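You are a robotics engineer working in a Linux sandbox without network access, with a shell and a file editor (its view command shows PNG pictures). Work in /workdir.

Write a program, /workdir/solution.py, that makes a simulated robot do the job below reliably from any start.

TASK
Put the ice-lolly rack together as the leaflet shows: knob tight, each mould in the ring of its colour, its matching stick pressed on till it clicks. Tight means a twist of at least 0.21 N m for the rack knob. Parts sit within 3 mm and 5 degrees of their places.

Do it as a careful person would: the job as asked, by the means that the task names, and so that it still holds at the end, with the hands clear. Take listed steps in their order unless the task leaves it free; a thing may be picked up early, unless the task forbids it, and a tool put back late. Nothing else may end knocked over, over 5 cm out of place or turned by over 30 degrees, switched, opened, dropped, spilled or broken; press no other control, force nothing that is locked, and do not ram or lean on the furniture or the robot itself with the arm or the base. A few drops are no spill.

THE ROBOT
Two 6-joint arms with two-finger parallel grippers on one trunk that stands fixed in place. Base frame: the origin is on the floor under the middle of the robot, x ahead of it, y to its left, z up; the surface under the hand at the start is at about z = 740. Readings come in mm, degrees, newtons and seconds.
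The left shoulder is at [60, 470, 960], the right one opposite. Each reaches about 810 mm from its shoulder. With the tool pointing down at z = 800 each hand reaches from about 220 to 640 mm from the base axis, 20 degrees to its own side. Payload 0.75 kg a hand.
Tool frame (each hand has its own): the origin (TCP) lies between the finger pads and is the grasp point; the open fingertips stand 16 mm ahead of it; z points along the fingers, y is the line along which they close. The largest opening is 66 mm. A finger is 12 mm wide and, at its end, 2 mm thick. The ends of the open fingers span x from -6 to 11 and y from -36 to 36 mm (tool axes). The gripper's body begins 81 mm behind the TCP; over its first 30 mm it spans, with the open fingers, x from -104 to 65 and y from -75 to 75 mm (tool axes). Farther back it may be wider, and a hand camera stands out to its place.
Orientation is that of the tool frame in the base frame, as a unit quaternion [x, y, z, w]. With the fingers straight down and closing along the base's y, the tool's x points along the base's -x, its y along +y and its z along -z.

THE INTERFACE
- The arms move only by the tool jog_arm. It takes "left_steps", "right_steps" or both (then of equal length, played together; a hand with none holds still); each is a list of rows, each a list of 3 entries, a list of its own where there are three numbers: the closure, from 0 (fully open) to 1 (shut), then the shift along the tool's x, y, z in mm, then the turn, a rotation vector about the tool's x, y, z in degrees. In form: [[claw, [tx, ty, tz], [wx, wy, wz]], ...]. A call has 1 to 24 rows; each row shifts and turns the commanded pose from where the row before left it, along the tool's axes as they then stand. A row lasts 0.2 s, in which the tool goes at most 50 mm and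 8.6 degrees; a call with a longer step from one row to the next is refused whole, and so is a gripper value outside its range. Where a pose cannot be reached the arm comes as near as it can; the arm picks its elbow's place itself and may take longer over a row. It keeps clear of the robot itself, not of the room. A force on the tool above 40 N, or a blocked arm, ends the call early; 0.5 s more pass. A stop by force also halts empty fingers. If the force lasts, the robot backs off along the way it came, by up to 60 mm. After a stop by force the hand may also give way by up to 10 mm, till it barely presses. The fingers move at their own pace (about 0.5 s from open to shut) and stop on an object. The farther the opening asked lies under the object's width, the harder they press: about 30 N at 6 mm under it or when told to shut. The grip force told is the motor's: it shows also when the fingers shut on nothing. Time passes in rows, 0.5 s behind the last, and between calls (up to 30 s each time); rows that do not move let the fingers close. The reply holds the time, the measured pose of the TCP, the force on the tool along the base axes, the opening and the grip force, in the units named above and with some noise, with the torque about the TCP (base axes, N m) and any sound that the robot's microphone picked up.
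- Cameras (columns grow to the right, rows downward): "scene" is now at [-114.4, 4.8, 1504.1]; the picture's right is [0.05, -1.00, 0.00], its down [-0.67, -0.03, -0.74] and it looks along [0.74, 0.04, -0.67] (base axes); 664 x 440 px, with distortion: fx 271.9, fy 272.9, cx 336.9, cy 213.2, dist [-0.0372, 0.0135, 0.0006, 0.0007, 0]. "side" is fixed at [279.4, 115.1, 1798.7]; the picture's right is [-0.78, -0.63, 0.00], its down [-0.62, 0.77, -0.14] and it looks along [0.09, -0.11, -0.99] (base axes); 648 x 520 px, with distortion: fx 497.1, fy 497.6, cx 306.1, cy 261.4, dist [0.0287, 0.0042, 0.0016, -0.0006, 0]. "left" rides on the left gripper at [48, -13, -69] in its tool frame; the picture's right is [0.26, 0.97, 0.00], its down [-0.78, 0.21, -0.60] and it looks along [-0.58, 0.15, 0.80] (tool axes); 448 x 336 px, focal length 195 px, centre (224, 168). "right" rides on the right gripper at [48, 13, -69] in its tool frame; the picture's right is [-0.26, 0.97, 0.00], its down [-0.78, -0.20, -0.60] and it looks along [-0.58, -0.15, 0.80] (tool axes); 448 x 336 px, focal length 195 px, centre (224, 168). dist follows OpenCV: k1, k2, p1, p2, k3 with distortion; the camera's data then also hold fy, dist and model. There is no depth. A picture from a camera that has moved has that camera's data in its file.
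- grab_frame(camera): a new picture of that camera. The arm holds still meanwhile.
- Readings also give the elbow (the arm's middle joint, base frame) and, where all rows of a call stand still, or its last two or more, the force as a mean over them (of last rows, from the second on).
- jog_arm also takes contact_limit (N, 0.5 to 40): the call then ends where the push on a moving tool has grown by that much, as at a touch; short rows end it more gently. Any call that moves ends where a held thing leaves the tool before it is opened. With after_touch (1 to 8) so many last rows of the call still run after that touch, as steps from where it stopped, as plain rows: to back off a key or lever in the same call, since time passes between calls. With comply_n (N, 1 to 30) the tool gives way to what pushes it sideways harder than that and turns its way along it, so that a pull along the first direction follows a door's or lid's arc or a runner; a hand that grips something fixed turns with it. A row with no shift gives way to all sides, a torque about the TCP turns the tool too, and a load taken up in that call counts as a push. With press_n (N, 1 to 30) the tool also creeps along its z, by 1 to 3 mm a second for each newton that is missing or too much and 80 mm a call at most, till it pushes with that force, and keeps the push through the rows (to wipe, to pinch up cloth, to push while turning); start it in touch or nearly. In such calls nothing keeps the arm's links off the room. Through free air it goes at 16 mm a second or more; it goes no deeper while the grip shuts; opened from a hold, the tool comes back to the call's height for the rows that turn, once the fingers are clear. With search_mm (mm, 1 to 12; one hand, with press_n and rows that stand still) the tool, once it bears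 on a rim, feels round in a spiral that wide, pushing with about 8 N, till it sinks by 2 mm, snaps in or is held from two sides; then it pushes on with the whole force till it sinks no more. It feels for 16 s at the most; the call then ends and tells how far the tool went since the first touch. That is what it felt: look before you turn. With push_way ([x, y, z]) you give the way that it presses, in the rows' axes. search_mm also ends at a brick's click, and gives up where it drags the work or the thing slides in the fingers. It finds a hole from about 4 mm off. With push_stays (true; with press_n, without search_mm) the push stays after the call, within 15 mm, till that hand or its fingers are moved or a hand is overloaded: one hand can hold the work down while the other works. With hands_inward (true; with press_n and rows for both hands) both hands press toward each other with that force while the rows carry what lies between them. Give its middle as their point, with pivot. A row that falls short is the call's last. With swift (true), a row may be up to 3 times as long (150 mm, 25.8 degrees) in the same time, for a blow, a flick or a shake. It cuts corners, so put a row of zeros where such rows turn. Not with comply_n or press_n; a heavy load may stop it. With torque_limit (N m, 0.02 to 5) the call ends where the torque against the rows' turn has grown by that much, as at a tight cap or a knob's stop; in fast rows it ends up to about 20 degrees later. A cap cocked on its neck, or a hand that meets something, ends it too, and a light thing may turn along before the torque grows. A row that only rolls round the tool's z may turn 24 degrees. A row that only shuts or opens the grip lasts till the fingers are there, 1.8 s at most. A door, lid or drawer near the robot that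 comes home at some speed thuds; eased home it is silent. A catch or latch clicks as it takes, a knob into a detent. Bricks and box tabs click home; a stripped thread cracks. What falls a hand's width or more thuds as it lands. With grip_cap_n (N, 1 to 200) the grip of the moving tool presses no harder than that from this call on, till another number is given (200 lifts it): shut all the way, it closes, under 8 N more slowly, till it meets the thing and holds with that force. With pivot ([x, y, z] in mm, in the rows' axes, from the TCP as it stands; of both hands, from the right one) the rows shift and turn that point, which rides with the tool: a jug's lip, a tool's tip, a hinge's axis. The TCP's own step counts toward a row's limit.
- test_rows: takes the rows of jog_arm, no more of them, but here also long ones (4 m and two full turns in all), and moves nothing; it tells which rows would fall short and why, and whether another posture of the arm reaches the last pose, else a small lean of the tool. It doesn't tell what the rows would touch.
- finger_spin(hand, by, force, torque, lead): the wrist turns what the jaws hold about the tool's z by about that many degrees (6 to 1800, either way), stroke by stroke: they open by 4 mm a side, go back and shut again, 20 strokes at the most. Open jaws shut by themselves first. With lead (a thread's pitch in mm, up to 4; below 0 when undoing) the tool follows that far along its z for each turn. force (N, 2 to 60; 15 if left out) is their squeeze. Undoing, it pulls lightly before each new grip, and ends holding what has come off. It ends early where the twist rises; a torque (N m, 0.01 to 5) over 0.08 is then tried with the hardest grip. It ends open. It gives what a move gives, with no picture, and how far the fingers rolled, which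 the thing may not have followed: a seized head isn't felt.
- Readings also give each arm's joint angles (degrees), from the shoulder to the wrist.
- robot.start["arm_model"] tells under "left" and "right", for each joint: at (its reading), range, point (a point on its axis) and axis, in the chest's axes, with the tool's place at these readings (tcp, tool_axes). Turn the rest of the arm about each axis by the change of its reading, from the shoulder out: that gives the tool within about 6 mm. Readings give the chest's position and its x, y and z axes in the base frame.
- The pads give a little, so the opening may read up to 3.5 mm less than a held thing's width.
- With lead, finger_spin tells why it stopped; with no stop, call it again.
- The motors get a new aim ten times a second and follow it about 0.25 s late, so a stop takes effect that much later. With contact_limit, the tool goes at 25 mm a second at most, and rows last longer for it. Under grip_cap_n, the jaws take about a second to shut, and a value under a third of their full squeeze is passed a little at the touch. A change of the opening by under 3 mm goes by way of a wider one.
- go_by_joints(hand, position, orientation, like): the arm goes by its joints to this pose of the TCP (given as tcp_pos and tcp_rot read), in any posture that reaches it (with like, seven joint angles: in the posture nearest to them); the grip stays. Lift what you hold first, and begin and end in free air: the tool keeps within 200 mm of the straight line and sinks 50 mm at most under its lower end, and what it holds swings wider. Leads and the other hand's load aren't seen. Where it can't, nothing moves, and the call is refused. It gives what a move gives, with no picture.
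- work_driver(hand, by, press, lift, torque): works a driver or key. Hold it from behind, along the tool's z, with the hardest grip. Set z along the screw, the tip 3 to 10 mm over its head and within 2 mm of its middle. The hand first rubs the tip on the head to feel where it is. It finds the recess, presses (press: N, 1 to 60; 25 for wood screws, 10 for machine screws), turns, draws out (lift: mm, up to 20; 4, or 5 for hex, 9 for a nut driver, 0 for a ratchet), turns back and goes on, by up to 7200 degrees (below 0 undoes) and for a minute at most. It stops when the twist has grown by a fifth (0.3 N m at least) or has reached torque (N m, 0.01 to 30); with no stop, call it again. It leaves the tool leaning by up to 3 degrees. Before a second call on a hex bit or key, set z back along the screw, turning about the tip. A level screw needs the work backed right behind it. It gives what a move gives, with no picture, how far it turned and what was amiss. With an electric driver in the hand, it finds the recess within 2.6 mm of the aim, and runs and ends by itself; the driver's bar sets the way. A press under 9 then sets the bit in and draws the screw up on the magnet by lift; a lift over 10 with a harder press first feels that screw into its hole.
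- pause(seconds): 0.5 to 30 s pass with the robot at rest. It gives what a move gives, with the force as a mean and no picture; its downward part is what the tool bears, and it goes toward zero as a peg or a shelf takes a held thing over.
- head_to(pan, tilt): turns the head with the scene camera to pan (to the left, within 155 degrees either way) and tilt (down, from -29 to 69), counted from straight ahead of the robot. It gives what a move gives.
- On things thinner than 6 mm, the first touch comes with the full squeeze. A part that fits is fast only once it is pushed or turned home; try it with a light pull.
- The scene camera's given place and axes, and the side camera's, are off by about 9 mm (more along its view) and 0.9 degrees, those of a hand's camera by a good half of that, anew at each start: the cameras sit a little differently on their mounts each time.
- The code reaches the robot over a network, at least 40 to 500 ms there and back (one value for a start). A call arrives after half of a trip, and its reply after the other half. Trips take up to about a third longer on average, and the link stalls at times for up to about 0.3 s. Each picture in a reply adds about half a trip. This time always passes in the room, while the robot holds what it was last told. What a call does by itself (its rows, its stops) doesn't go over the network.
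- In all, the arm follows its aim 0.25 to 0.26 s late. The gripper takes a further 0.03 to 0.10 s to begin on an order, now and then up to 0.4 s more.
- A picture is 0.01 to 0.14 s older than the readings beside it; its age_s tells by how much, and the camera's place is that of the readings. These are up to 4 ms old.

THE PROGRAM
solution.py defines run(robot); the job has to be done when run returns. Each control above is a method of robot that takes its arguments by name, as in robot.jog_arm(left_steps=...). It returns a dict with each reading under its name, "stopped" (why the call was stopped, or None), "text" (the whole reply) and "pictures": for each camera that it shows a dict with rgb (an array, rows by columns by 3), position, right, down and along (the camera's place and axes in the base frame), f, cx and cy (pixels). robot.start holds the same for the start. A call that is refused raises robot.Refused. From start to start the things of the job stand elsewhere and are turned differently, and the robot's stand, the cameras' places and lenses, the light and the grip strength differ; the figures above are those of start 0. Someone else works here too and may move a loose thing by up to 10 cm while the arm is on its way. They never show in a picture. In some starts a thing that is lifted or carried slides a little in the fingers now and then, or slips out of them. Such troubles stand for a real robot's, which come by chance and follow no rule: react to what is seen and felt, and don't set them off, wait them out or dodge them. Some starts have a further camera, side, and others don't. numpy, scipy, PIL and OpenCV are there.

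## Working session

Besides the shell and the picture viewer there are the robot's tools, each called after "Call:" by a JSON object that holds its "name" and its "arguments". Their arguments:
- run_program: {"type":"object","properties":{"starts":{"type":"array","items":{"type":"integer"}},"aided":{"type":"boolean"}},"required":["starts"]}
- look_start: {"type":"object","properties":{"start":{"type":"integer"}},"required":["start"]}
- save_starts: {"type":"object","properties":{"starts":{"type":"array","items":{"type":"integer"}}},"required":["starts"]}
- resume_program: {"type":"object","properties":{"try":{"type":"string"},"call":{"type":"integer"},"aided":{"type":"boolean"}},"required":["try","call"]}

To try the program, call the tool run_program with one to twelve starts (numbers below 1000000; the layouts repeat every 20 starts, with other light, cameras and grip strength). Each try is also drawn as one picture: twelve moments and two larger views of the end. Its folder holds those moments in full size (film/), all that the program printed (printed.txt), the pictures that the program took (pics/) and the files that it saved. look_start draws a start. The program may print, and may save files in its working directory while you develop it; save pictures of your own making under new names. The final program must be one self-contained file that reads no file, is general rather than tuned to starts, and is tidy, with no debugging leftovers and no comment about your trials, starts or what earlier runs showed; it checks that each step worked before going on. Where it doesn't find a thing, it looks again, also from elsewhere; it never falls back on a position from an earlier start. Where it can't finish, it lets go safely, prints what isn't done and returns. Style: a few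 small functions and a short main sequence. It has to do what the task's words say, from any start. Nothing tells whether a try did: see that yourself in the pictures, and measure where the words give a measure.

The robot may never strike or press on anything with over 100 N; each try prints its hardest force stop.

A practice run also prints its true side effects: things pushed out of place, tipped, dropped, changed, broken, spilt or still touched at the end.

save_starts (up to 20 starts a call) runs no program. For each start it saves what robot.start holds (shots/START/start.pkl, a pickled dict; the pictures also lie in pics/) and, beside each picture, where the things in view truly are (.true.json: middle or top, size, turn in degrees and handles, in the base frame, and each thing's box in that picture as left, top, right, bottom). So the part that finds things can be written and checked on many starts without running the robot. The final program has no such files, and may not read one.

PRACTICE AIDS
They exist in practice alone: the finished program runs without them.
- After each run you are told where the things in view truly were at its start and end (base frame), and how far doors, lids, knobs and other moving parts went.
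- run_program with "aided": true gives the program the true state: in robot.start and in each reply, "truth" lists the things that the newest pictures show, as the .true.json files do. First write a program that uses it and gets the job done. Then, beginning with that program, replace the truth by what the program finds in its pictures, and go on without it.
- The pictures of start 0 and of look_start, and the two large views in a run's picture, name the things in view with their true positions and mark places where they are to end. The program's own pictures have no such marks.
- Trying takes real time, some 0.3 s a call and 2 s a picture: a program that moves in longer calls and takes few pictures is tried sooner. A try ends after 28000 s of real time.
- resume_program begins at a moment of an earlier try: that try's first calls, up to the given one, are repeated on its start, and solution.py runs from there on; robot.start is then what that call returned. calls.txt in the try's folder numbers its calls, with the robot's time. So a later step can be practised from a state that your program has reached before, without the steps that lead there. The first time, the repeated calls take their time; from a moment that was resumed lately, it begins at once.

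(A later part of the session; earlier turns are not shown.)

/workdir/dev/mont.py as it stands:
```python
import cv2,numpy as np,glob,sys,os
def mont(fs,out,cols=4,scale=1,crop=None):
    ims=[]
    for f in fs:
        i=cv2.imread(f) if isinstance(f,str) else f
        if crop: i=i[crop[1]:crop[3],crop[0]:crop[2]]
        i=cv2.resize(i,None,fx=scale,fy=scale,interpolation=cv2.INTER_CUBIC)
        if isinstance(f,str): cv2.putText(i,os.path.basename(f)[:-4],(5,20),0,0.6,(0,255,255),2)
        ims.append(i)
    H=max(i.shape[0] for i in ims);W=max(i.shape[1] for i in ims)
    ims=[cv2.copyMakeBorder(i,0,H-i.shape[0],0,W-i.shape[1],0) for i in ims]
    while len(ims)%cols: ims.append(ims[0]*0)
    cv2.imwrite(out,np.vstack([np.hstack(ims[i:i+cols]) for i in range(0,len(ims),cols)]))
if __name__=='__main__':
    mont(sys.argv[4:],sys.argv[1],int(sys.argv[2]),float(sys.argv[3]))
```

```bash
cd /workdir/dev; cat p4_belief.py p5_arm.py
```

```text
# ---------------------------------------------------------------- what is known

class Belief:
    """Small unknown offsets with their joint covariance, in slots of six."""

    def __init__(self, slots=24):
        self.x, self.cov, self.used = np.zeros(6 * slots), np.eye(6 * slots), 0

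    def slot(self, spread):
        indices = np.arange(self.used, self.used + 6)
        self.used += 6
        self.reset(indices, spread)
        return indices

    def reset(self, indices, spread):
        self.x[indices] = self.cov[indices] = self.cov[:, indices] = 0
        self.loosen(indices, spread)

    def loosen(self, indices, spread):
        self.cov[indices, indices] += np.square(spread)

    def adopt(self, indices, values, cov):
        """Takes new values and covariance for some offsets; the others follow."""
        prior = self.cov[np.ix_(indices, indices)]
        gain = self.cov[:, indices] @ inv(prior)
        self.x += gain @ (values - self.x[indices])
        self.cov -= gain @ (prior - cov) @ gain.T
        self.cov = (self.cov + self.cov.T) / 2


def standing(shift, yaw=0.1):
    """The spread of a part that stands upright at a known height."""
    return (shift, shift, 0.2, 0.05, 0.05, yaw)


class Part:
    """A thing with a pose: in the base frame, or in the tool frame while a hand holds it."""

    def __init__(self, belief, name, colour, shape, top):
        self.belief, self.name, self.colour, self.shape, self.top = belief, name, colour, shape, top
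        self.round = isinstance(shape, list)
        self.slot, self.base, self.held = belief.slot(1), np.eye(4), False

    def put(self, base, spread, held=False):
        self.base, self.held = base, held
        self.belief.reset(self.slot, spread)

    def pose(self, x=None):
        return self.base @ nudge((self.belief.x if x is None else x)[self.slot])

    def outline(self, place):
        return lathe(self.shape, inv(place)[:3, 3]) if self.round else self.shape


def fit_outlines(belief, picture, parts, free, place_of, start, reach):
    """Moves the offsets `free` till the parts' outlines lie on the picture's edges."""
    x, prior = start.copy(), inv(belief.cov[np.ix_(free, free)])

    def pixels(x):
        return picture.project(np.concatenate([apply(place, outline[:, 0])
                                               for place, outline in zip(place_of(x), outlines)]))

    for reach in np.geomspace(reach, 2, 5):
        places = place_of(x)
        outlines = [part.outline(place) for part, place in zip(parts, places)]
        seen = [picture.edges(place, outline, part.colour, reach)
                for part, place, outline in zip(parts, places, outlines)]
        target, normal, found, _ = map(np.concatenate, zip(*seen))
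        at = pixels(x)
        slopes = np.stack([((pixels(x + 0.01 * unit) - at) * normal).sum(1) / 0.01
                           for unit in np.eye(len(x))[free]], 1)
        miss, step = ((target - at) * normal).sum(1), np.zeros(len(free))
        for softness in (1, 0.5, 0.25, 0.25):
            weight = found / (1 + ((miss - slopes @ step) / (softness * reach)) ** 2) ** 2 / 1.2 ** 2
            cov = inv(prior + slopes.T @ (weight[:, None] * slopes))
            step = cov @ (slopes.T @ (weight * miss) + prior @ (belief.x - x)[free])
        x[free] += step
    agree = np.split(found & (np.abs(miss - slopes @ step) < 1), np.cumsum([len(o) for o in outlines])[:-1])
    return x, cov, [hits.sum() / max(view.sum(), 24) for hits, (_, _, _, view) in zip(agree, seen)]


# ---------------------------------------------------------------- one arm

OPENING, AJAR = 66.1, 52.0
SAFE_HEIGHT = 930.0
STIFFNESS = np.array([3.2, 2.2, 3.0, 0.6, 1.0, 0.4])  # N m for each degree that a joint lags


def between(start, end, step, turn_step):
    """Poses from start (left out) to end, evenly spaced."""
    shift, spin = end[:3, 3] - start[:3, 3], turn_of(start[:3, :3].T @ end[:3, :3])
    count = int(max(norm(shift) / step, norm(spin) / turn_step)) + 1
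    return [pose(start[:3, 3] + t * shift, start[:3, :3] @ turn(*t * spin)) for t in np.arange(1, count + 1) / count]


class Arm:
    """Moves one hand to true poses, though its joints stick and read wrong, and looks through its camera."""

    def __init__(self, robot, name, belief):
        self.robot, self.name, self.belief = robot, name, belief
        self.side = 1 if name == 'left' else -1
        self.reply, self.claw, self.heard = robot.start, 0.0, ''
        self.command = self.reading()
        self.q = inverse(self.side, self.command)
        self.mount = inv(self.command) @ Picture(robot.start['pictures'][name]).camera
        self.offsets = belief.slot(2.5)
        self.lens = belief.slot((4, 4, 6, 0.35, 0.35, 0.35))
        self.wobble = belief.slot(1)
        self.lag = {1: np.array([0.15, -0.25, -0.1, 0.2, 0.3, 0.2]),
                    -1: np.array([-0.15, -2.8, -1.1, -0.15, -0.3, -0.2])}

    def reading(self):
        return pose(self.reply[self.name + '_tcp_pos'],
                    Rotation.from_quat(self.reply[self.name + '_tcp_rot']).as_matrix())

    def tool(self):
        """Where the tool truly is."""
        return forward(self.side, self.q + self.belief.x[self.offsets])

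    def width(self):
        return self.reply[self.name + '_grip_width']

    def twist(self):
        """The torque with which the tool turns clockwise about its own axis."""
        return -self.reading()[:3, 2] @ self.reply[self.name + '_ft_torque']

    def note(self, reply):
        self.reply = reply
        self.heard += reply['text'].lower()
        self.moved_to(inverse(self.side, self.reading()))

    def moved_to(self, q):
        self.belief.loosen(self.offsets, 0.025 * np.sqrt(np.abs(q - self.q).max()))
        self.q = q

    def play(self, commands, turn_step=8, **options):
        """Sends the tool's commanded poses as rows and tells whether all of them ran."""
        rows = []
        for command in commands:
            for step in between(self.command, command, 45, turn_step):
                change = inv(self.command) @ step
                rows.append([self.claw, change[:3, 3].tolist(), turn_of(change[:3, :3]).tolist()])
                self.command = step
        for first in range(0, len(rows), 24):
            self.note(self.robot.jog_arm(**{self.name + '_steps': rows[first:first + 24]}, **options))
            if self.reply['stopped'] or 'out of reach' in self.reply['text']:
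                self.command = self.reading()
                return False
        return True

    def load(self, q):
        """The shoulder sticks the more, the farther the arm is stretched."""
        return np.array([1, norm(wrist_of(self.side, forward(self.side, q))[:2]) / 550, 1, 1, 1, 1])

    def lag_at(self, q, way):
        """How far the command must lead a joint that goes up (1), down (-1) or stays (0)."""
        return (1 + way) / 2 * self.lag[1] + (1 - way) / 2 * self.lag[-1] * self.load(q)

    def joints(self, tool):
        return inverse(self.side, tool) - self.belief.x[self.offsets]

    def move(self, *goals, step=25, free=True):
        """Goes along straight lines; in free air it learns the joints' lags from what it misses."""
        path = [self.tool()]
        for goal in goals:
            path += between(path[-1], goal, step, 6)
        if step > 12:
            path[-1:] = between(path[-2], path[-1], 10, 3) + [path[-1]]
        commands, anchor, since, way = [], self.q, self.q, np.zeros(6)
        for q in map(self.joints, path[1:]):
            moving = np.abs(q - anchor) > 0.12
            now = np.where(moving, np.sign(q - anchor), way)
            since, anchor, way = np.where(now != way, anchor, since), np.where(moving, q, anchor), now
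            commands.append(forward(self.side, q + self.lag_at(q, way)))
        if self.play(commands) and free:
            miss = np.clip(q - self.q, -0.8, 0.8) * np.clip(np.abs(q - since) / 0.5, 0.4, 1) * 0.4
            self.lag[1] += miss * (way > 0)
            self.lag[-1] += miss * (way < 0) / self.load(q)

    def rise(self, height=SAFE_HEIGHT):
        """Goes up; where the arm is too short for that, also back toward its shoulder."""
        tool = self.tool()
        if tool[2, 3] < height:
            goal = raised(tool, height - tool[2, 3])
            wrist = wrist_of(self.side, goal) * (1, 1, 0)
            inward = max(0, norm(wrist) - np.sqrt(590 ** 2 - wrist_of(self.side, goal)[2] ** 2))
            self.move(pose(-inward * wrist / norm(wrist)) @ goal, step=15, free=False)

    def travel(self, goal):
        """Goes up, then by joints through free air; afterwards the commanded pose is known exactly."""
        self.rise()
        q = self.joints(goal)
        q += self.lag_at(q, 0)
        self.command = forward(self.side, q)
        self.note(self.robot.go_by_joints(hand=self.name, position=self.command[:3, 3].tolist(),
                                          orientation=Rotation.from_matrix(self.command[:3, :3]).as_quat().tolist(),
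                                          like=np.insert(q, 2, 0).tolist()))

    def park(self):
        self.travel(aimed((330, 420 * self.side, 1000), 0, 0))

    def grip(self, width):
        self.claw = float(np.clip(1 - width / OPENING, 0, 1))
        self.play([self.command])

    def roll(self, angle, turn_step, **options):
        """Turns the tool clockwise about its own axis."""
        return self.play([self.command @ pose(rotation=turn(z=t * angle)) for t in (0.5, 1, 1, 1)],
                         turn_step, **options)

    def bear_down(self, force):
        """Stays where it is and leads the soft joints so far that the tool pushes down with about this force."""
        drops = [forward(self.side, self.q)[2, 3] - forward(self.side, self.q + unit)[2, 3] for unit in np.eye(6)]
        torque = force * np.degrees(drops) / 1000
        lead = self.lag_at(self.q, np.clip(torque, -1, 1)) + torque / STIFFNESS
        self.play(between(self.command, forward(self.side, self.q + lead), 12, 3))

    def press(self, force, rows):
        self.play([self.command] * rows, press_n=force, push_way=(-self.tool()[2, :3]).tolist())

    def least_lean(self, least, poses):
        """The smallest lean at which the hand reaches all of poses(lean)."""
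        for lean in range(least, 51):
            if all(norm(wrist_of(self.side, tool)) < 590 for tool in poses(lean)):
                return lean
        raise Trouble(f'the {self.name} hand cannot reach so far')

    def viewpoint(self, target, yaw, distance):
        def view(lean):
            return aimed(target, yaw, lean) @ pose((-10, 0, -distance))
        return view(self.least_lean(15, lambda lean: [view(lean)]))

    def picture(self):
        picture = Picture(self.robot.grab_frame(camera=self.name)['pictures'][self.name])
        self.moved_to(inverse(self.side, picture.camera @ inv(self.mount)))
        self.belief.reset(self.wobble, (0.2, 0.2, 0.2, 0.07, 0.07, 0.07))
        return picture

    def places(self, parts, x):
        """The parts' poses in the camera's frame."""
        in_tool = inv(self.mount @ nudge(x[self.lens] + x[self.wobble]))
        in_base = in_tool @ inv(forward(self.side, self.q + x[self.offsets]))
        return [(in_tool if part.held else in_base) @ part.pose(x) for part in parts]

    def track(self, picture, parts, start=None, reach=8, least=0.22):
        """Fits the parts to the picture and returns those that were found where expected."""
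        start = self.belief.x if start is None else start
        while parts:
            free = np.concatenate([self.offsets, self.lens, self.wobble] + [part.slot for part in parts])
            x, cov, shares = fit_outlines(self.belief, picture, parts, free,
                                          lambda x: self.places(parts, x), start, reach)
            found = [part for part, share in zip(parts, shares) if share > least]
            if found == parts:
                self.belief.adopt(free, x[free], cov)
                break
            parts = found
        return parts

    def spot(self, picture, part, span, swing=9):
        """Finds a standing part anew, within span of where it was."""
        part.put(part.pose(), standing(span / 2, 0.1 if part.round else swing / 2))
        place, = self.places([part], self.belief.x)
        start = self.belief.x.copy()
        start[part.slot], _ = picture.seek(place, part, span, 0 if part.round else swing)
        return bool(self.track(picture, [part], start, 12, 0.33 if part.round else 0.5))

    def calibrate(self):
        """Finds from the fingers' outlines how the camera truly sits on the hand."""
        own = Part(self.belief, 'fingers', 'black', STAND, 0)
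        own.put(np.eye(4), 0.05, held=True)
        for width in (OPENING, 26):
            self.grip(width)
            picture, own.shape = self.picture(), fingers(self.width())
            start = self.belief.x.copy()
            shift, _ = picture.seek(self.places([own], start)[0], own, 15)
            start[self.lens[:3]] -= shift[:3] @ self.mount[:3, :3]
            if not self.track(picture, [own], start, 12, 0.4):
                raise Trouble(f'the {self.name} camera does not show its fingers')
        self.grip(AJAR)
```

```bash
cd /workdir/dev; cat p6_task.py e10.py dbg.py
```

```text
# ---------------------------------------------------------------- the job

BASE_TOP, PLATE_RISE, KNOB_HEIGHT, STUD_RISE = 752.0, 43.0, 38.0, 13.0
MOULD_RISE, STICK_RISE = 39.0, 83.0  # their tops above the plate
TIGHT = 0.36  # N m as read, which includes the wrist's friction
WORK_PLACE = pose((300, -25, BASE_TOP))


class Job:
    def __init__(self, robot):
        self.robot, self.belief = robot, Belief()
        self.left, self.right = Arm(robot, 'left', self.belief), Arm(robot, 'right', self.belief)
        self.stand = Part(self.belief, 'stand', 'white', STAND, BASE_TOP)
        self.plate = Part(self.belief, 'plate', 'white', PLATE, 773)
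        self.knob = Part(self.belief, 'knob', 'teal', KNOB, 786)
        self.moulds = {colour: Part(self.belief, colour + ' mould', colour, MOULD, 830) for colour in RINGS}
        self.sticks = {colour: Part(self.belief, colour + ' stick', colour, STICK, 852) for colour in RINGS}
        self.parts = [self.stand, self.plate, self.knob, *self.moulds.values(), *self.sticks.values()]

    def overview(self):
        for arm in (self.left, self.right):
            arm.park()
        self.robot.head_to(pan=0, tilt=50)
        return Picture(self.robot.grab_frame(camera='scene')['pictures']['scene'])

    def survey(self, picture, part, centre, span):
        """Finds a part roughly with the head's camera."""
        base = pose((*centre, part.top))
        shift, _ = picture.seek(inv(picture.camera) @ base, part, span, 0 if part.round else 12)
        part.put(base @ nudge(shift), standing(20))

    def prepare(self):
        picture = self.overview()
        for arm in (self.left, self.right):
            arm.calibrate()
        self.survey(picture, self.stand, (490, 0), (120, 120))
        self.survey(picture, self.plate, (620, 220), (100, 140))
        self.survey(picture, self.knob, (620, 90), (70, 140))
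        for colour in RINGS:
            self.survey(picture, self.moulds[colour], (470, 240), (140, 170))
            self.survey(picture, self.sticks[colour], (500, -270), (140, 190))

    def find(self, arm, part, yaw):
        """Looks for a part with the hand's camera: from near, from farther, and where the head sees it."""
        for distance, span, anew in ((160, 66, False), (230, 132, False), (180, 66, True)):
            if anew:
                self.survey(self.overview(), part, part.pose()[:2, 3], 150)
            arm.travel(arm.viewpoint(part.pose()[:3, 3], yaw, distance))
            if arm.spot(arm.picture(), part, span, 24):
                return
        raise Trouble(f'the {part.name} was not found')

    def pick(self, arm, part, point, yaw, lean):
        """Grips a part at a point of its own frame."""
        def grasp(lean, height):
            return part.pose() @ raised(aimed(point, yaw, lean), height)

        lean = arm.least_lean(lean, lambda lean: [grasp(lean, 0), grasp(lean, 50)])
        for height, step in ((70, 25), (35, 8)):
            arm.move(grasp(lean, height), step=step)
            if not arm.track(arm.picture(), [part]):
                raise Trouble(f'the {part.name} is not where it was')
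        arm.move(grasp(lean, 14), step=7)
        arm.move(grasp(lean, 0), step=5)
        arm.grip(0)
        if arm.width() < 6:
            raise Trouble(f'the fingers missed the {part.name}')
        part.put(inv(arm.tool()) @ part.pose(), (1.2, 1.2, 1.2, 2, 2, 0.1 if part.round else 2), held=True)

    def check_hold(self, arm, part, *others):
        """Sees how the part lies in the fingers now."""
        if arm.width() < 6:
            raise Trouble(f'the {part.name} slipped out')
        picture = arm.picture()
        self.belief.loosen(part.slot, (0.2, 0.2, 0.5, 0.5, 0.5, 0.1))
        if part not in arm.track(picture, [part, *others]):
            self.belief.loosen(part.slot, (2, 2, 4, 3, 3, 0.1))
            arm.track(picture, [part], reach=24)

    def lower(self, arm, part, seat, entry, depth, *others):
        """Lowers the held part from entry, where it meets the other part, to depth over seat()."""
        def to(height, **options):
            arm.move(raised(seat(), height) @ inv(part.pose()), **options)

        def height():
            return (inv(seat()) @ arm.tool() @ part.pose())[2, 3]

        for _ in range(8):
            to(entry + 22, step=15)
            self.check_hold(arm, part, *others)
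            to(entry + 15, step=4)
            to(entry + 9, step=4)
            self.check_hold(arm, part, *others)
            to(entry + 3, step=4)
            for goal in (max(entry - 3, depth), max(entry - 9, depth), depth):
                to(goal, step=4, free=False)
                if height() > goal + 4:
                    break
            self.check_hold(arm, part, *others)
            if height() < max(depth, 0) + 2.5:
                return
        raise Trouble(f'the {part.name} does not go into its place')

    def release(self, arm, part, place):
        arm.bear_down(0)
        arm.grip(AJAR)
        part.put(place, standing(2, 0.1 if part.round else 2))
        arm.move(raised(arm.tool(), 45), step=10, free=False)

    def on_plate(self, x, y, rise):
        return pose(apply(self.plate.pose(), (x, y, rise)))

    def draw_stand_near(self):
        """An upright hand, as the knob needs it, does not reach the stand where it is."""
        arm, stand = self.left, self.stand
        self.find(arm, stand, -40)
        arm.move(arm.viewpoint(stand.pose()[:3, 3], -10, 130))
        arm.track(arm.picture(), [stand])
        self.pick(arm, stand, (0, 0, 25), -50, 25)
        start = arm.tool() @ stand.pose()
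        drawn = pose((WORK_PLACE[0, 3] - start[0, 3], 0, 0)) @ start
        arm.move(drawn @ inv(stand.pose()), WORK_PLACE @ inv(stand.pose()), step=12, free=False)
        self.release(arm, stand, WORK_PLACE)
        self.find(arm, stand, -20)

    def fit_plate(self):
        arm, plate, stand = self.left, self.plate, self.stand

        def seat():
            return raised(stand.pose(), PLATE_RISE)

        self.find(arm, plate, 0)
        self.pick(arm, plate, (-42, 33, 6), 0, 5)
        arm.move(raised(arm.tool(), 20), step=6, free=False)
        self.check_hold(arm, plate)
        arm.rise(885)
        arm.move(raised(seat(), 85) @ inv(plate.pose()), step=18)
        self.check_hold(arm, plate, stand)
        self.lower(arm, plate, seat, STUD_RISE, -2, stand)
        self.release(arm, plate, seat())
        arm.track(arm.picture(), [plate])

    def bring_knob(self):
        """The hand reaches the knob only leaning, so it stands it on the plate to grip it anew."""
        arm, knob = self.left, self.knob

        def seat():
            return self.on_plate(0, 45, KNOB_HEIGHT)

        self.find(arm, knob, -52)
        self.pick(arm, knob, (0, 0, -7), -52, 25)
        arm.move(raised(arm.tool(), 30), step=8, free=False)
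        arm.rise(905)
        arm.move(raised(seat(), 80) @ inv(knob.pose()), step=20)
        self.lower(arm, knob, seat, 0, -2, self.plate)
        self.release(arm, knob, seat())

    def start_knob(self):
        arm, knob = self.left, self.knob
        self.pick(arm, knob, (0, 0, -3), -52, 0)
        arm.move(raised(arm.tool(), 35), step=8, free=False)
        self.lower(arm, knob, lambda: self.on_plate(0, 0, KNOB_HEIGHT), STUD_RISE, 5.5, self.plate)

    def twist_tight(self):
        """Turns the seated knob on in small steps and tells whether the twist got high enough."""
        arm, twists = self.left, [0]
        arm.bear_down(16)
        while len(twists) < 8 and arm.q[5] > -160 and min(twists[-2:]) < TIGHT:
            arm.roll(9, 1.6)
            twists.append(arm.twist())
        return min(twists[-2:]) >= TIGHT

    def tighten_knob(self):
        """Pushes down while it turns, or the stand would turn along."""
        arm = self.left
        for _ in range(14):
            arm.bear_down(10)
            if not arm.roll(arm.q[5] + 110, 12, torque_limit=0.12) and self.twist_tight():
                break
            arm.bear_down(0)
            arm.grip(40)
            arm.roll(arm.q[5] - 140, 23)
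            grasp = self.on_plate(0, 0, KNOB_HEIGHT)
            if norm(arm.tool()[:3, 3] - grasp[:3, 3]) > 7:
                arm.move(pose(grasp[:3, 3], arm.tool()[:3, :3]), step=4, free=False)
                arm.bear_down(0)
            arm.grip(0)
        else:
            raise Trouble('the knob does not get tight')
        self.release(arm, self.knob, self.on_plate(0, 0, KNOB_HEIGHT))
        self.find(arm, self.plate, -30)

    def fit_mould(self, colour):
        arm, mould = self.left, self.moulds[colour]

        def seat():
            return self.on_plate(*RINGS[colour], MOULD_RISE)

        lean = arm.least_lean(20, lambda lean: [raised(seat(), 85) @ aimed((0, 0, 0), -40, lean)])
        self.find(arm, mould, -40)
        self.pick(arm, mould, (0, 0, -12), -40, lean)
        arm.move(raised(arm.tool(), 25), step=7, free=False)
        self.check_hold(arm, mould)
        arm.rise(920)
        arm.move(raised(seat(), 95) @ inv(mould.pose()))
        self.lower(arm, mould, seat, PLATE_RISE, -1, self.plate)
        self.release(arm, mould, seat())
        arm.track(arm.picture(), [mould, self.plate])

    def fit_stick(self, colour):
        arm, stick, mould = self.right, self.sticks[colour], self.moulds[colour]

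        def seat():
            return raised(mould.pose(), STICK_RISE - MOULD_RISE)

        mould.put(self.on_plate(*RINGS[colour], MOULD_RISE), standing(1.5))
        lean = arm.least_lean(20, lambda lean: [raised(seat(), 90) @ aimed((0, 0, 0), 40, lean)])
        self.find(arm, stick, 40)
        self.pick(arm, stick, (0, 0, -13), 40, lean)
        arm.move(raised(arm.tool(), 55), step=7, free=False)
        self.check_hold(arm, stick)
        arm.rise(970)
        arm.move(raised(seat(), 105) @ inv(stick.pose()))
        self.check_hold(arm, stick, self.plate)
        arm.move(raised(seat(), 65) @ inv(stick.pose()), step=10)
        self.check_hold(arm, stick, mould, self.plate)
        self.lower(arm, stick, seat, 8, 5, self.plate)
        arm.heard = ''
        for force in (10, 15, 20, 25, 30):
            arm.press(force, 10)
            if 'click' in arm.heard:
                break
        self.release(arm, stick, seat())
        arm.track(arm.picture(), [stick, self.plate])

    def meet_rack(self):
        """Lets the right hand learn its errors from views of the plate."""
        arm = self.right
        self.find(arm, self.plate, 40)
        for yaw, distance in ((0, 130), (60, 120)):
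            arm.move(arm.viewpoint(self.plate.pose()[:3, 3], yaw, distance))
            arm.track(arm.picture(), [self.plate])

def run(robot):
    j=Job(robot);j.prepare();tr('')
    for p in j.parts: log(p.name,p.pose()[:3,3])
    steps=[('draw_stand_near',),('fit_plate',),('bring_knob',),('start_knob',),('tighten_knob',)]+[('fit_mould',c) for c in RINGS]+[('meet_rack',)]+[('fit_stick',c) for c in RINGS]
    for n,*a in steps:
        if n=='meet_rack': j.left.park()
        log('=== STEP',n,*a);getattr(j,n)(*a);tr(*([a[0]+' lolly '+n[4:]] if a else ['stand','plate','knob']));checkpoint(j,n+''.join(a))
    j.overview()

# ================= development only
import pickle as _pk, time as _tm
np.set_printoptions(precision=1,suppress=True,linewidth=200)
_LOG=open('log.txt','w');_N=[0];_REC=[];_TRUTH={}
def log(*a): print(f'[{_N[0]}]',*a,file=_LOG,flush=True)
class _Robot:
    def __init__(s,r): s._r=r;s.start=r.start;s.Refused=r.Refused
    def __getattr__(s,n):
        f=getattr(s._r,n)
        def g(**k):
            _N[0]+=1
            o=f(**k)
            ex=[l for l in o['text'].split('\n') if not l.startswith(('left_','right_','chest','head','clock','left joints allow','right joints allow','truth'))]
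            op={a:b for a,b in k.items() if 'steps' not in a and a not in('position','orientation','like','push_way')}
            h='right' if 'right_steps' in k or k.get('hand')=='right' else 'left'
            if n!='grab_frame' and (ex or o['stopped'] or op): log(n,op,ex,o.get(h+'_tcp_pos'),'F',o.get(h+'_wrist_force'),'T',o.get(h+'_ft_torque'),'w',o.get(h+'_grip_width'),'q6',o.get(h+'_joint angles',[0])[-1],'t',o['clock'])
            t=o.get('truth')
            if t:
                for a in (t['things'] if isinstance(t,dict) else t): _TRUTH[a['name']]=a
                _pk.dump(t,open(f't{_N[0]:03d}.pkl','wb'))
            return o
        return g
def _dots(im,u,s,col,r=14):
    for v in (u+.5)*s-.5:
        if np.abs(v).max()<1e4: cv2.circle(im,(int(v[0]*16),int(v[1]*16)),r,col,-1,cv2.LINE_AA,4)
_fit=fit_outlines
def fit_outlines(belief,picture,parts,free,place_of,start,reach):
    b0=place_of(belief.x)
    x,cov,sh=_fit(belief,picture,parts,free,place_of,start,reach)
    im=cv2.resize(np.ascontiguousarray(picture.data['rgb'][...,::-1]),None,fx=1.5,fy=1.5,interpolation=cv2.INTER_CUBIC)
    pl=place_of(x)
    for t,p in zip(parts,pl):
        ol=t.outline(p);e,n,g,v=picture.edges(p,ol,t.colour,2);u=picture.project(apply(p,ol[:,0]));_dots(im,u[g],1.5,(0,255,0));_dots(im,u[~g],1.5,(0,0,255))
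    k=0
    import os
    while os.path.exists(f'o{_N[0]:03d}_{k}.jpg'): k+=1
    cv2.imwrite(f'o{_N[0]:03d}_{k}.jpg',im)
    cv2.imwrite(f'r{_N[0]:03d}.png',np.ascontiguousarray(picture.data['rgb'][...,::-1]))
    _REC.append(dict(n=_N[0],k=k,data={a:b for a,b in picture.data.items() if a!='rgb'},parts=[(t.name,t.colour,t.held,p,q) for t,p,q in zip(parts,b0,pl)],shares=sh))
    log('fit',*[f'{t.name}{"*" if t.held else ""} {s:.2f} d{(inv(a)@b)[:3,3]} at{t.pose(x)[:3,3]}{turn_of(t.pose(x)[:3,:3]) if not t.round else t.pose(x)[:3,2]*57.3 if t.held else ""};' for t,s,a,b in zip(parts,sh,b0,pl)])
    return x,cov,sh
_move=Arm.move
def _m(s,*g,**k):
    r=_move(s,*g,**k);t=s.tool()
    log(s.name[0],'move',g[-1][:3,3],'err',t[:3,3]-g[-1][:3,3],turn_of(t[:3,:3]@g[-1][:3,:3].T),'e',np.round(inverse(s.side,s.command)-s.q,2).tolist(),'F',s.reply[s.name+'_wrist_force'],'w',s.width(),'t',s.reply['clock'])
    return r
Arm.move=_m
_grip=Arm.grip
def _g(s,*a,**k):
    _grip(s,*a,**k);log(s.name[0],'grip',a,s.width(),s.reply[s.name+'_grip_force'],s.tool()[:3,3])
Arm.grip=_g
_tw=Arm.twist
def _t(s):
    v=_tw(s);log('twist',round(v,2),'F',s.reply[s.name+'_wrist_force'],s.q[5].round(1));return v
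Arm.twist=_t
_bd=Arm.bear_down
def _b(s,f):
    _bd(s,f);log('bear',f,s.tool()[:3,3],'F',s.reply[s.name+'_wrist_force'])
Arm.bear_down=_b
_run=run
Arm.__getstate__=lambda s:{k:v for k,v in s.__dict__.items() if k not in('robot',)}
def _plain(o,seen):
    return o
def checkpoint(job,name):
    st=dict(n=_N[0],x=job.belief.x,cov=job.belief.cov,parts={p.name:(p.base,p.held) for p in job.parts},
        arms=[{k:v for k,v in a.__dict__.items() if k not in('robot','belief','reply','heard')} for a in(job.left,job.right)],
        replies=[{k:v for k,v in a.reply.items() if k not in('pictures','truth')} for a in(job.left,job.right)],extra={k:v for k,v in job.__dict__.items() if isinstance(v,(np.ndarray,set,float,int))},start=job.robot.start0)
    _pk.dump(st,open(f'ck_{name}.pkl','wb'));log('CHECKPOINT',name)
def restore(robot,f):
    st=_pk.load(open(f,'rb'));robot.start=robot.start0=st['start'];job=Job(robot);_N[0]=st['n']
    job.belief.x[:]=st['x'];job.belief.cov[:]=st['cov']
    for p in job.parts: p.base,p.held=st['parts'][p.name]
    for a,d,r in zip((job.left,job.right),st['arms'],st['replies']): a.__dict__.update(d);a.reply=r
    job.__dict__.update(st['extra']);return job
def tr(*names):
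    for n in names:
        for k,t in _TRUTH.items():
            if n in k: log('TRUTH',k,t['centre'],t['yaw'],t['tilt'],{a:b for a,b in t.items() if a not in('name','centre','size','yaw','tilt','foot_top_z','box')})
def run(robot):
    r=_Robot(robot);r.start0={k:v for k,v in robot.start.items() if k!='truth'}
    try: _run(r)
    except Exception:
        import traceback;log(traceback.format_exc());print(traceback.format_exc()[-120:])
    finally: _pk.dump(_REC,open('rec.pkl','wb'))
```

```bash
cd /workdir/runs/013_start6; grep -n "STEP\|CHECKPOINT\|TRUTH" log.txt | cut -c1-220 | tail -70; tail -20 log.txt | cut -c1-300; cat ../../dev/lib.py
```

```text
24:[14] TRUTH orange lolly stick [567.0, -294.0, 807.0] 171.0 0 {}
25:[14] TRUTH yellow lolly stick [588.0, -155.0, 807.0] 171.0 0 {}
26:[14] TRUTH green lolly stick [519.0, -145.0, 807.0] 171.0 0 {}
27:[14] TRUTH blue lolly stick [508.0, -214.0, 807.0] 171.0 0 {}
28:[14] TRUTH purple lolly stick [578.0, -225.0, 807.0] 171.0 0 {}
29:[14] TRUTH mould board [502.0, 287.0, 750.0] -85.0 0 {}
45:[14] === STEP draw_stand_near
64:[33] TRUTH lolly stand [298.0, -26.0, 774.0] -92.0 0 {}
65:[33] TRUTH lolly rack plate [671.0, 265.0, 770.0] -92.0 0 {}
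66:[33] TRUTH rack knob [667.0, 120.0, 767.0] 178.0 0 {}
67:[33] CHECKPOINT draw_stand_near
68:[33] === STEP fit_plate
106:[71] TRUTH lolly stand [298.0, -26.0, 774.0] -92.0 0 {}
107:[71] TRUTH lolly rack plate [299.0, -27.0, 792.0] -92.0 0 {}
108:[71] TRUTH plate rest [670.0, 235.0, 754.0] -92.0 0 {}
109:[71] TRUTH rack knob [667.0, 120.0, 767.0] 178.0 0 {}
110:[71] CHECKPOINT fit_plate
111:[71] === STEP bring_knob
140:[97] TRUTH lolly stand [298.0, -26.0, 774.0] -92.0 0 {}
141:[97] TRUTH lolly rack plate [299.0, -27.0, 792.0] -92.0 0 {}
142:[97] TRUTH plate rest [670.0, 235.0, 754.0] -92.0 0 {}
143:[97] TRUTH rack knob [300.0, 20.0, 814.0] 178.0 0 {}
144:[97] CHECKPOINT bring_knob
145:[97] === STEP start_knob
164:[115] TRUTH lolly stand [298.0, -26.0, 774.0] -92.0 0 {}
165:[115] TRUTH lolly rack plate [299.0, -27.0, 792.0] -92.0 0 {}
166:[115] TRUTH plate rest [670.0, 235.0, 754.0] -92.0 0 {}
167:[115] TRUTH rack knob [298.0, -26.0, 821.0] 178.0 0 {}
168:[115] CHECKPOINT start_knob
169:[115] === STEP tighten_knob
229:[183] TRUTH lolly stand [301.0, -28.0, 774.0] -89.0 0 {}
230:[183] TRUTH lolly rack plate [301.0, -29.0, 792.0] -89.0 0 {}
231:[183] TRUTH plate rest [670.0, 235.0, 754.0] -92.0 0 {}
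232:[183] TRUTH rack knob [301.0, -28.0, 814.0] 154.0 0 {}
233:[183] CHECKPOINT tighten_knob
234:[183] === STEP fit_mould purple
262:[210] TRUTH purple lolly mould [343.0, -93.0, 793.0] -176.0 0 {}
263:[210] CHECKPOINT fit_mouldpurple
264:[210] === STEP fit_mould blue
293:[238] TRUTH blue lolly mould [343.0, -28.0, 793.0] -175.0 0 {}
294:[238] CHECKPOINT fit_mouldblue
295:[238] === STEP fit_mould green
324:[266] TRUTH green lolly mould [342.0, 38.0, 793.0] -175.0 0 {}
325:[266] CHECKPOINT fit_mouldgreen
326:[266] === STEP fit_mould yellow
355:[294] TRUTH yellow lolly mould [259.0, -94.0, 793.0] -175.0 0 {}
356:[294] CHECKPOINT fit_mouldyellow
357:[294] === STEP fit_mould orange
398:[332] TRUTH orange lolly mould [259.0, -29.0, 794.0] -175.0 10 {}
399:[332] CHECKPOINT fit_mouldorange
400:[332] === STEP fit_mould red
429:[360] TRUTH red lolly mould [257.0, 37.0, 793.0] -175.0 0 {}
430:[360] CHECKPOINT fit_mouldred
433:[362] === STEP meet_rack
440:[368] TRUTH lolly stand [301.0, -28.0, 774.0] -89.0 0 {}
441:[368] TRUTH lolly rack plate [301.0, -29.0, 792.0] -89.0 0 {}
442:[368] TRUTH plate rest [670.0, 235.0, 754.0] -92.0 0 {}
443:[368] TRUTH rack knob [301.0, -28.0, 814.0] 154.0 0 {}
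444:[368] CHECKPOINT meet_rack
445:[368] === STEP fit_stick purple
485:[404] TRUTH purple lolly stick [344.0, -94.0, 826.0] 175.0 0 {}
486:[404] CHECKPOINT fit_stickpurple
487:[404] === STEP fit_stick blue
588:[466] TRUTH blue lolly stick [349.0, -25.0, 827.0] 172.0 11 {}
589:[466] CHECKPOINT fit_stickblue
590:[466] === STEP fit_stick green
660:[510] TRUTH green lolly stick [341.0, 38.0, 826.0] -174.0 0 {}
661:[510] CHECKPOINT fit_stickgreen
662:[510] === STEP fit_stick yellow
679:    log('=== STEP',n,*a);getattr(j,n)(*a);tr(*([a[0]+' lolly '+n[4:]] if a else ['stand','plate','knob']));checkpoint(j,n+''.join(a))
[515] fit yellow stick 0.32 d[ 14.4 -33.2  -0. ] at[ 580.4 -174.1  852. ];
[516] go_by_joints {'hand': 'left'} ['stops so far: 2, the hardest at 56 N'] [324.8, 416.8, 1001.9] F [5.5, -1.6, 1.2] T [0.07, 0.06, 0.02] w 52.5 q6 9.8 t 710.4
[517] go_by_joints {'hand': 'right'} ['stops so far: 2, the hardest at 56 N'] [324.4, -413.0, 996.8] F [12.3, 2.6, 3.5] T [0.01, 0.26, 0.02] w 51.5 q6 13.2 t 712.6
[518] head_to {'pan': 0, 'tilt': 50} ['stops so far: 2, the hardest at 56 N'] [324.4, 416.7, 1001.8] F [4.3, -1.3, 0.5] T [0.02, 0.02, 0.02] w 52.5 q6 9.8 t 713.7
[520] go_by_joints {'hand': 'right'} ['stops so far: 2, the hardest at 56 N'] [529.0, -165.8, 1038.4] F [-21.4, -12.7, -8.7] T [-0.09, -0.05, -0.03] w 51.5 q6 -5.0 t 716.8
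[521] fit yellow stick 0.26 d[ 18.3 -26.2  -0.3] at[ 584.1 -166.6  852. ];
[521] Traceback (most recent call last):
  File "solution.py", line 861, in run
    try: _run(r)
         ~~~~^^^
  File "solution.py", line 778, in run
    log('=== STEP',n,*a);getattr(j,n)(*a);tr(*([a[0]+' lolly '+n[4:]] if a else ['stand','plate','knob']));checkpoint(j,n+''.join(a))
                         ~~~~~~~~~~~~^^^^
  File "solution.py", line 746, in fit_stick
    self.find(arm, stick, 40)
    ~~~~~~~~~^^^^^^^^^^^^^^^^
  File "solution.py", line 579, in find
    raise Trouble(f'the {part.name} was not found')
<run_path>.Trouble: the yellow stick was not found

import glob,json,pickle,sys,os
_d=os.path.dirname(os.path.abspath(__file__))
for _f in sorted(glob.glob(_d+'/p[0-9]_*.py')): exec(compile(open(_f).read(),_f,'exec'))
from mont import mont
np.set_printoptions(precision=2,suppress=True,linewidth=200)
def load(f):
    p=json.load(open(f+'.json'));p['rgb']=cv2.imread(f+'.png')[...,::-1].copy();return p
def dots(im,u,s,col,r=14):
    for v in (u+.5)*s-.5:
        if np.abs(v).max()<1e4: cv2.circle(im,(int(v[0]*16),int(v[1]*16)),r,col,-1,cv2.LINE_AA,4)
def big(p,s): return cv2.resize(np.ascontiguousarray(p['rgb'][...,::-1]),None,fx=s,fy=s,interpolation=cv2.INTER_CUBIC)
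def nominal(s):
    a=np.array([-.5765,.1532*s,.8026]);r=np.array([.2562*s,.9666,0]);a/=norm(a);r-=a*(r@a);r/=norm(r)
    return pose([47.75,-12.8*s,-69.05],np.c_[r,np.cross(a,r),a])
```

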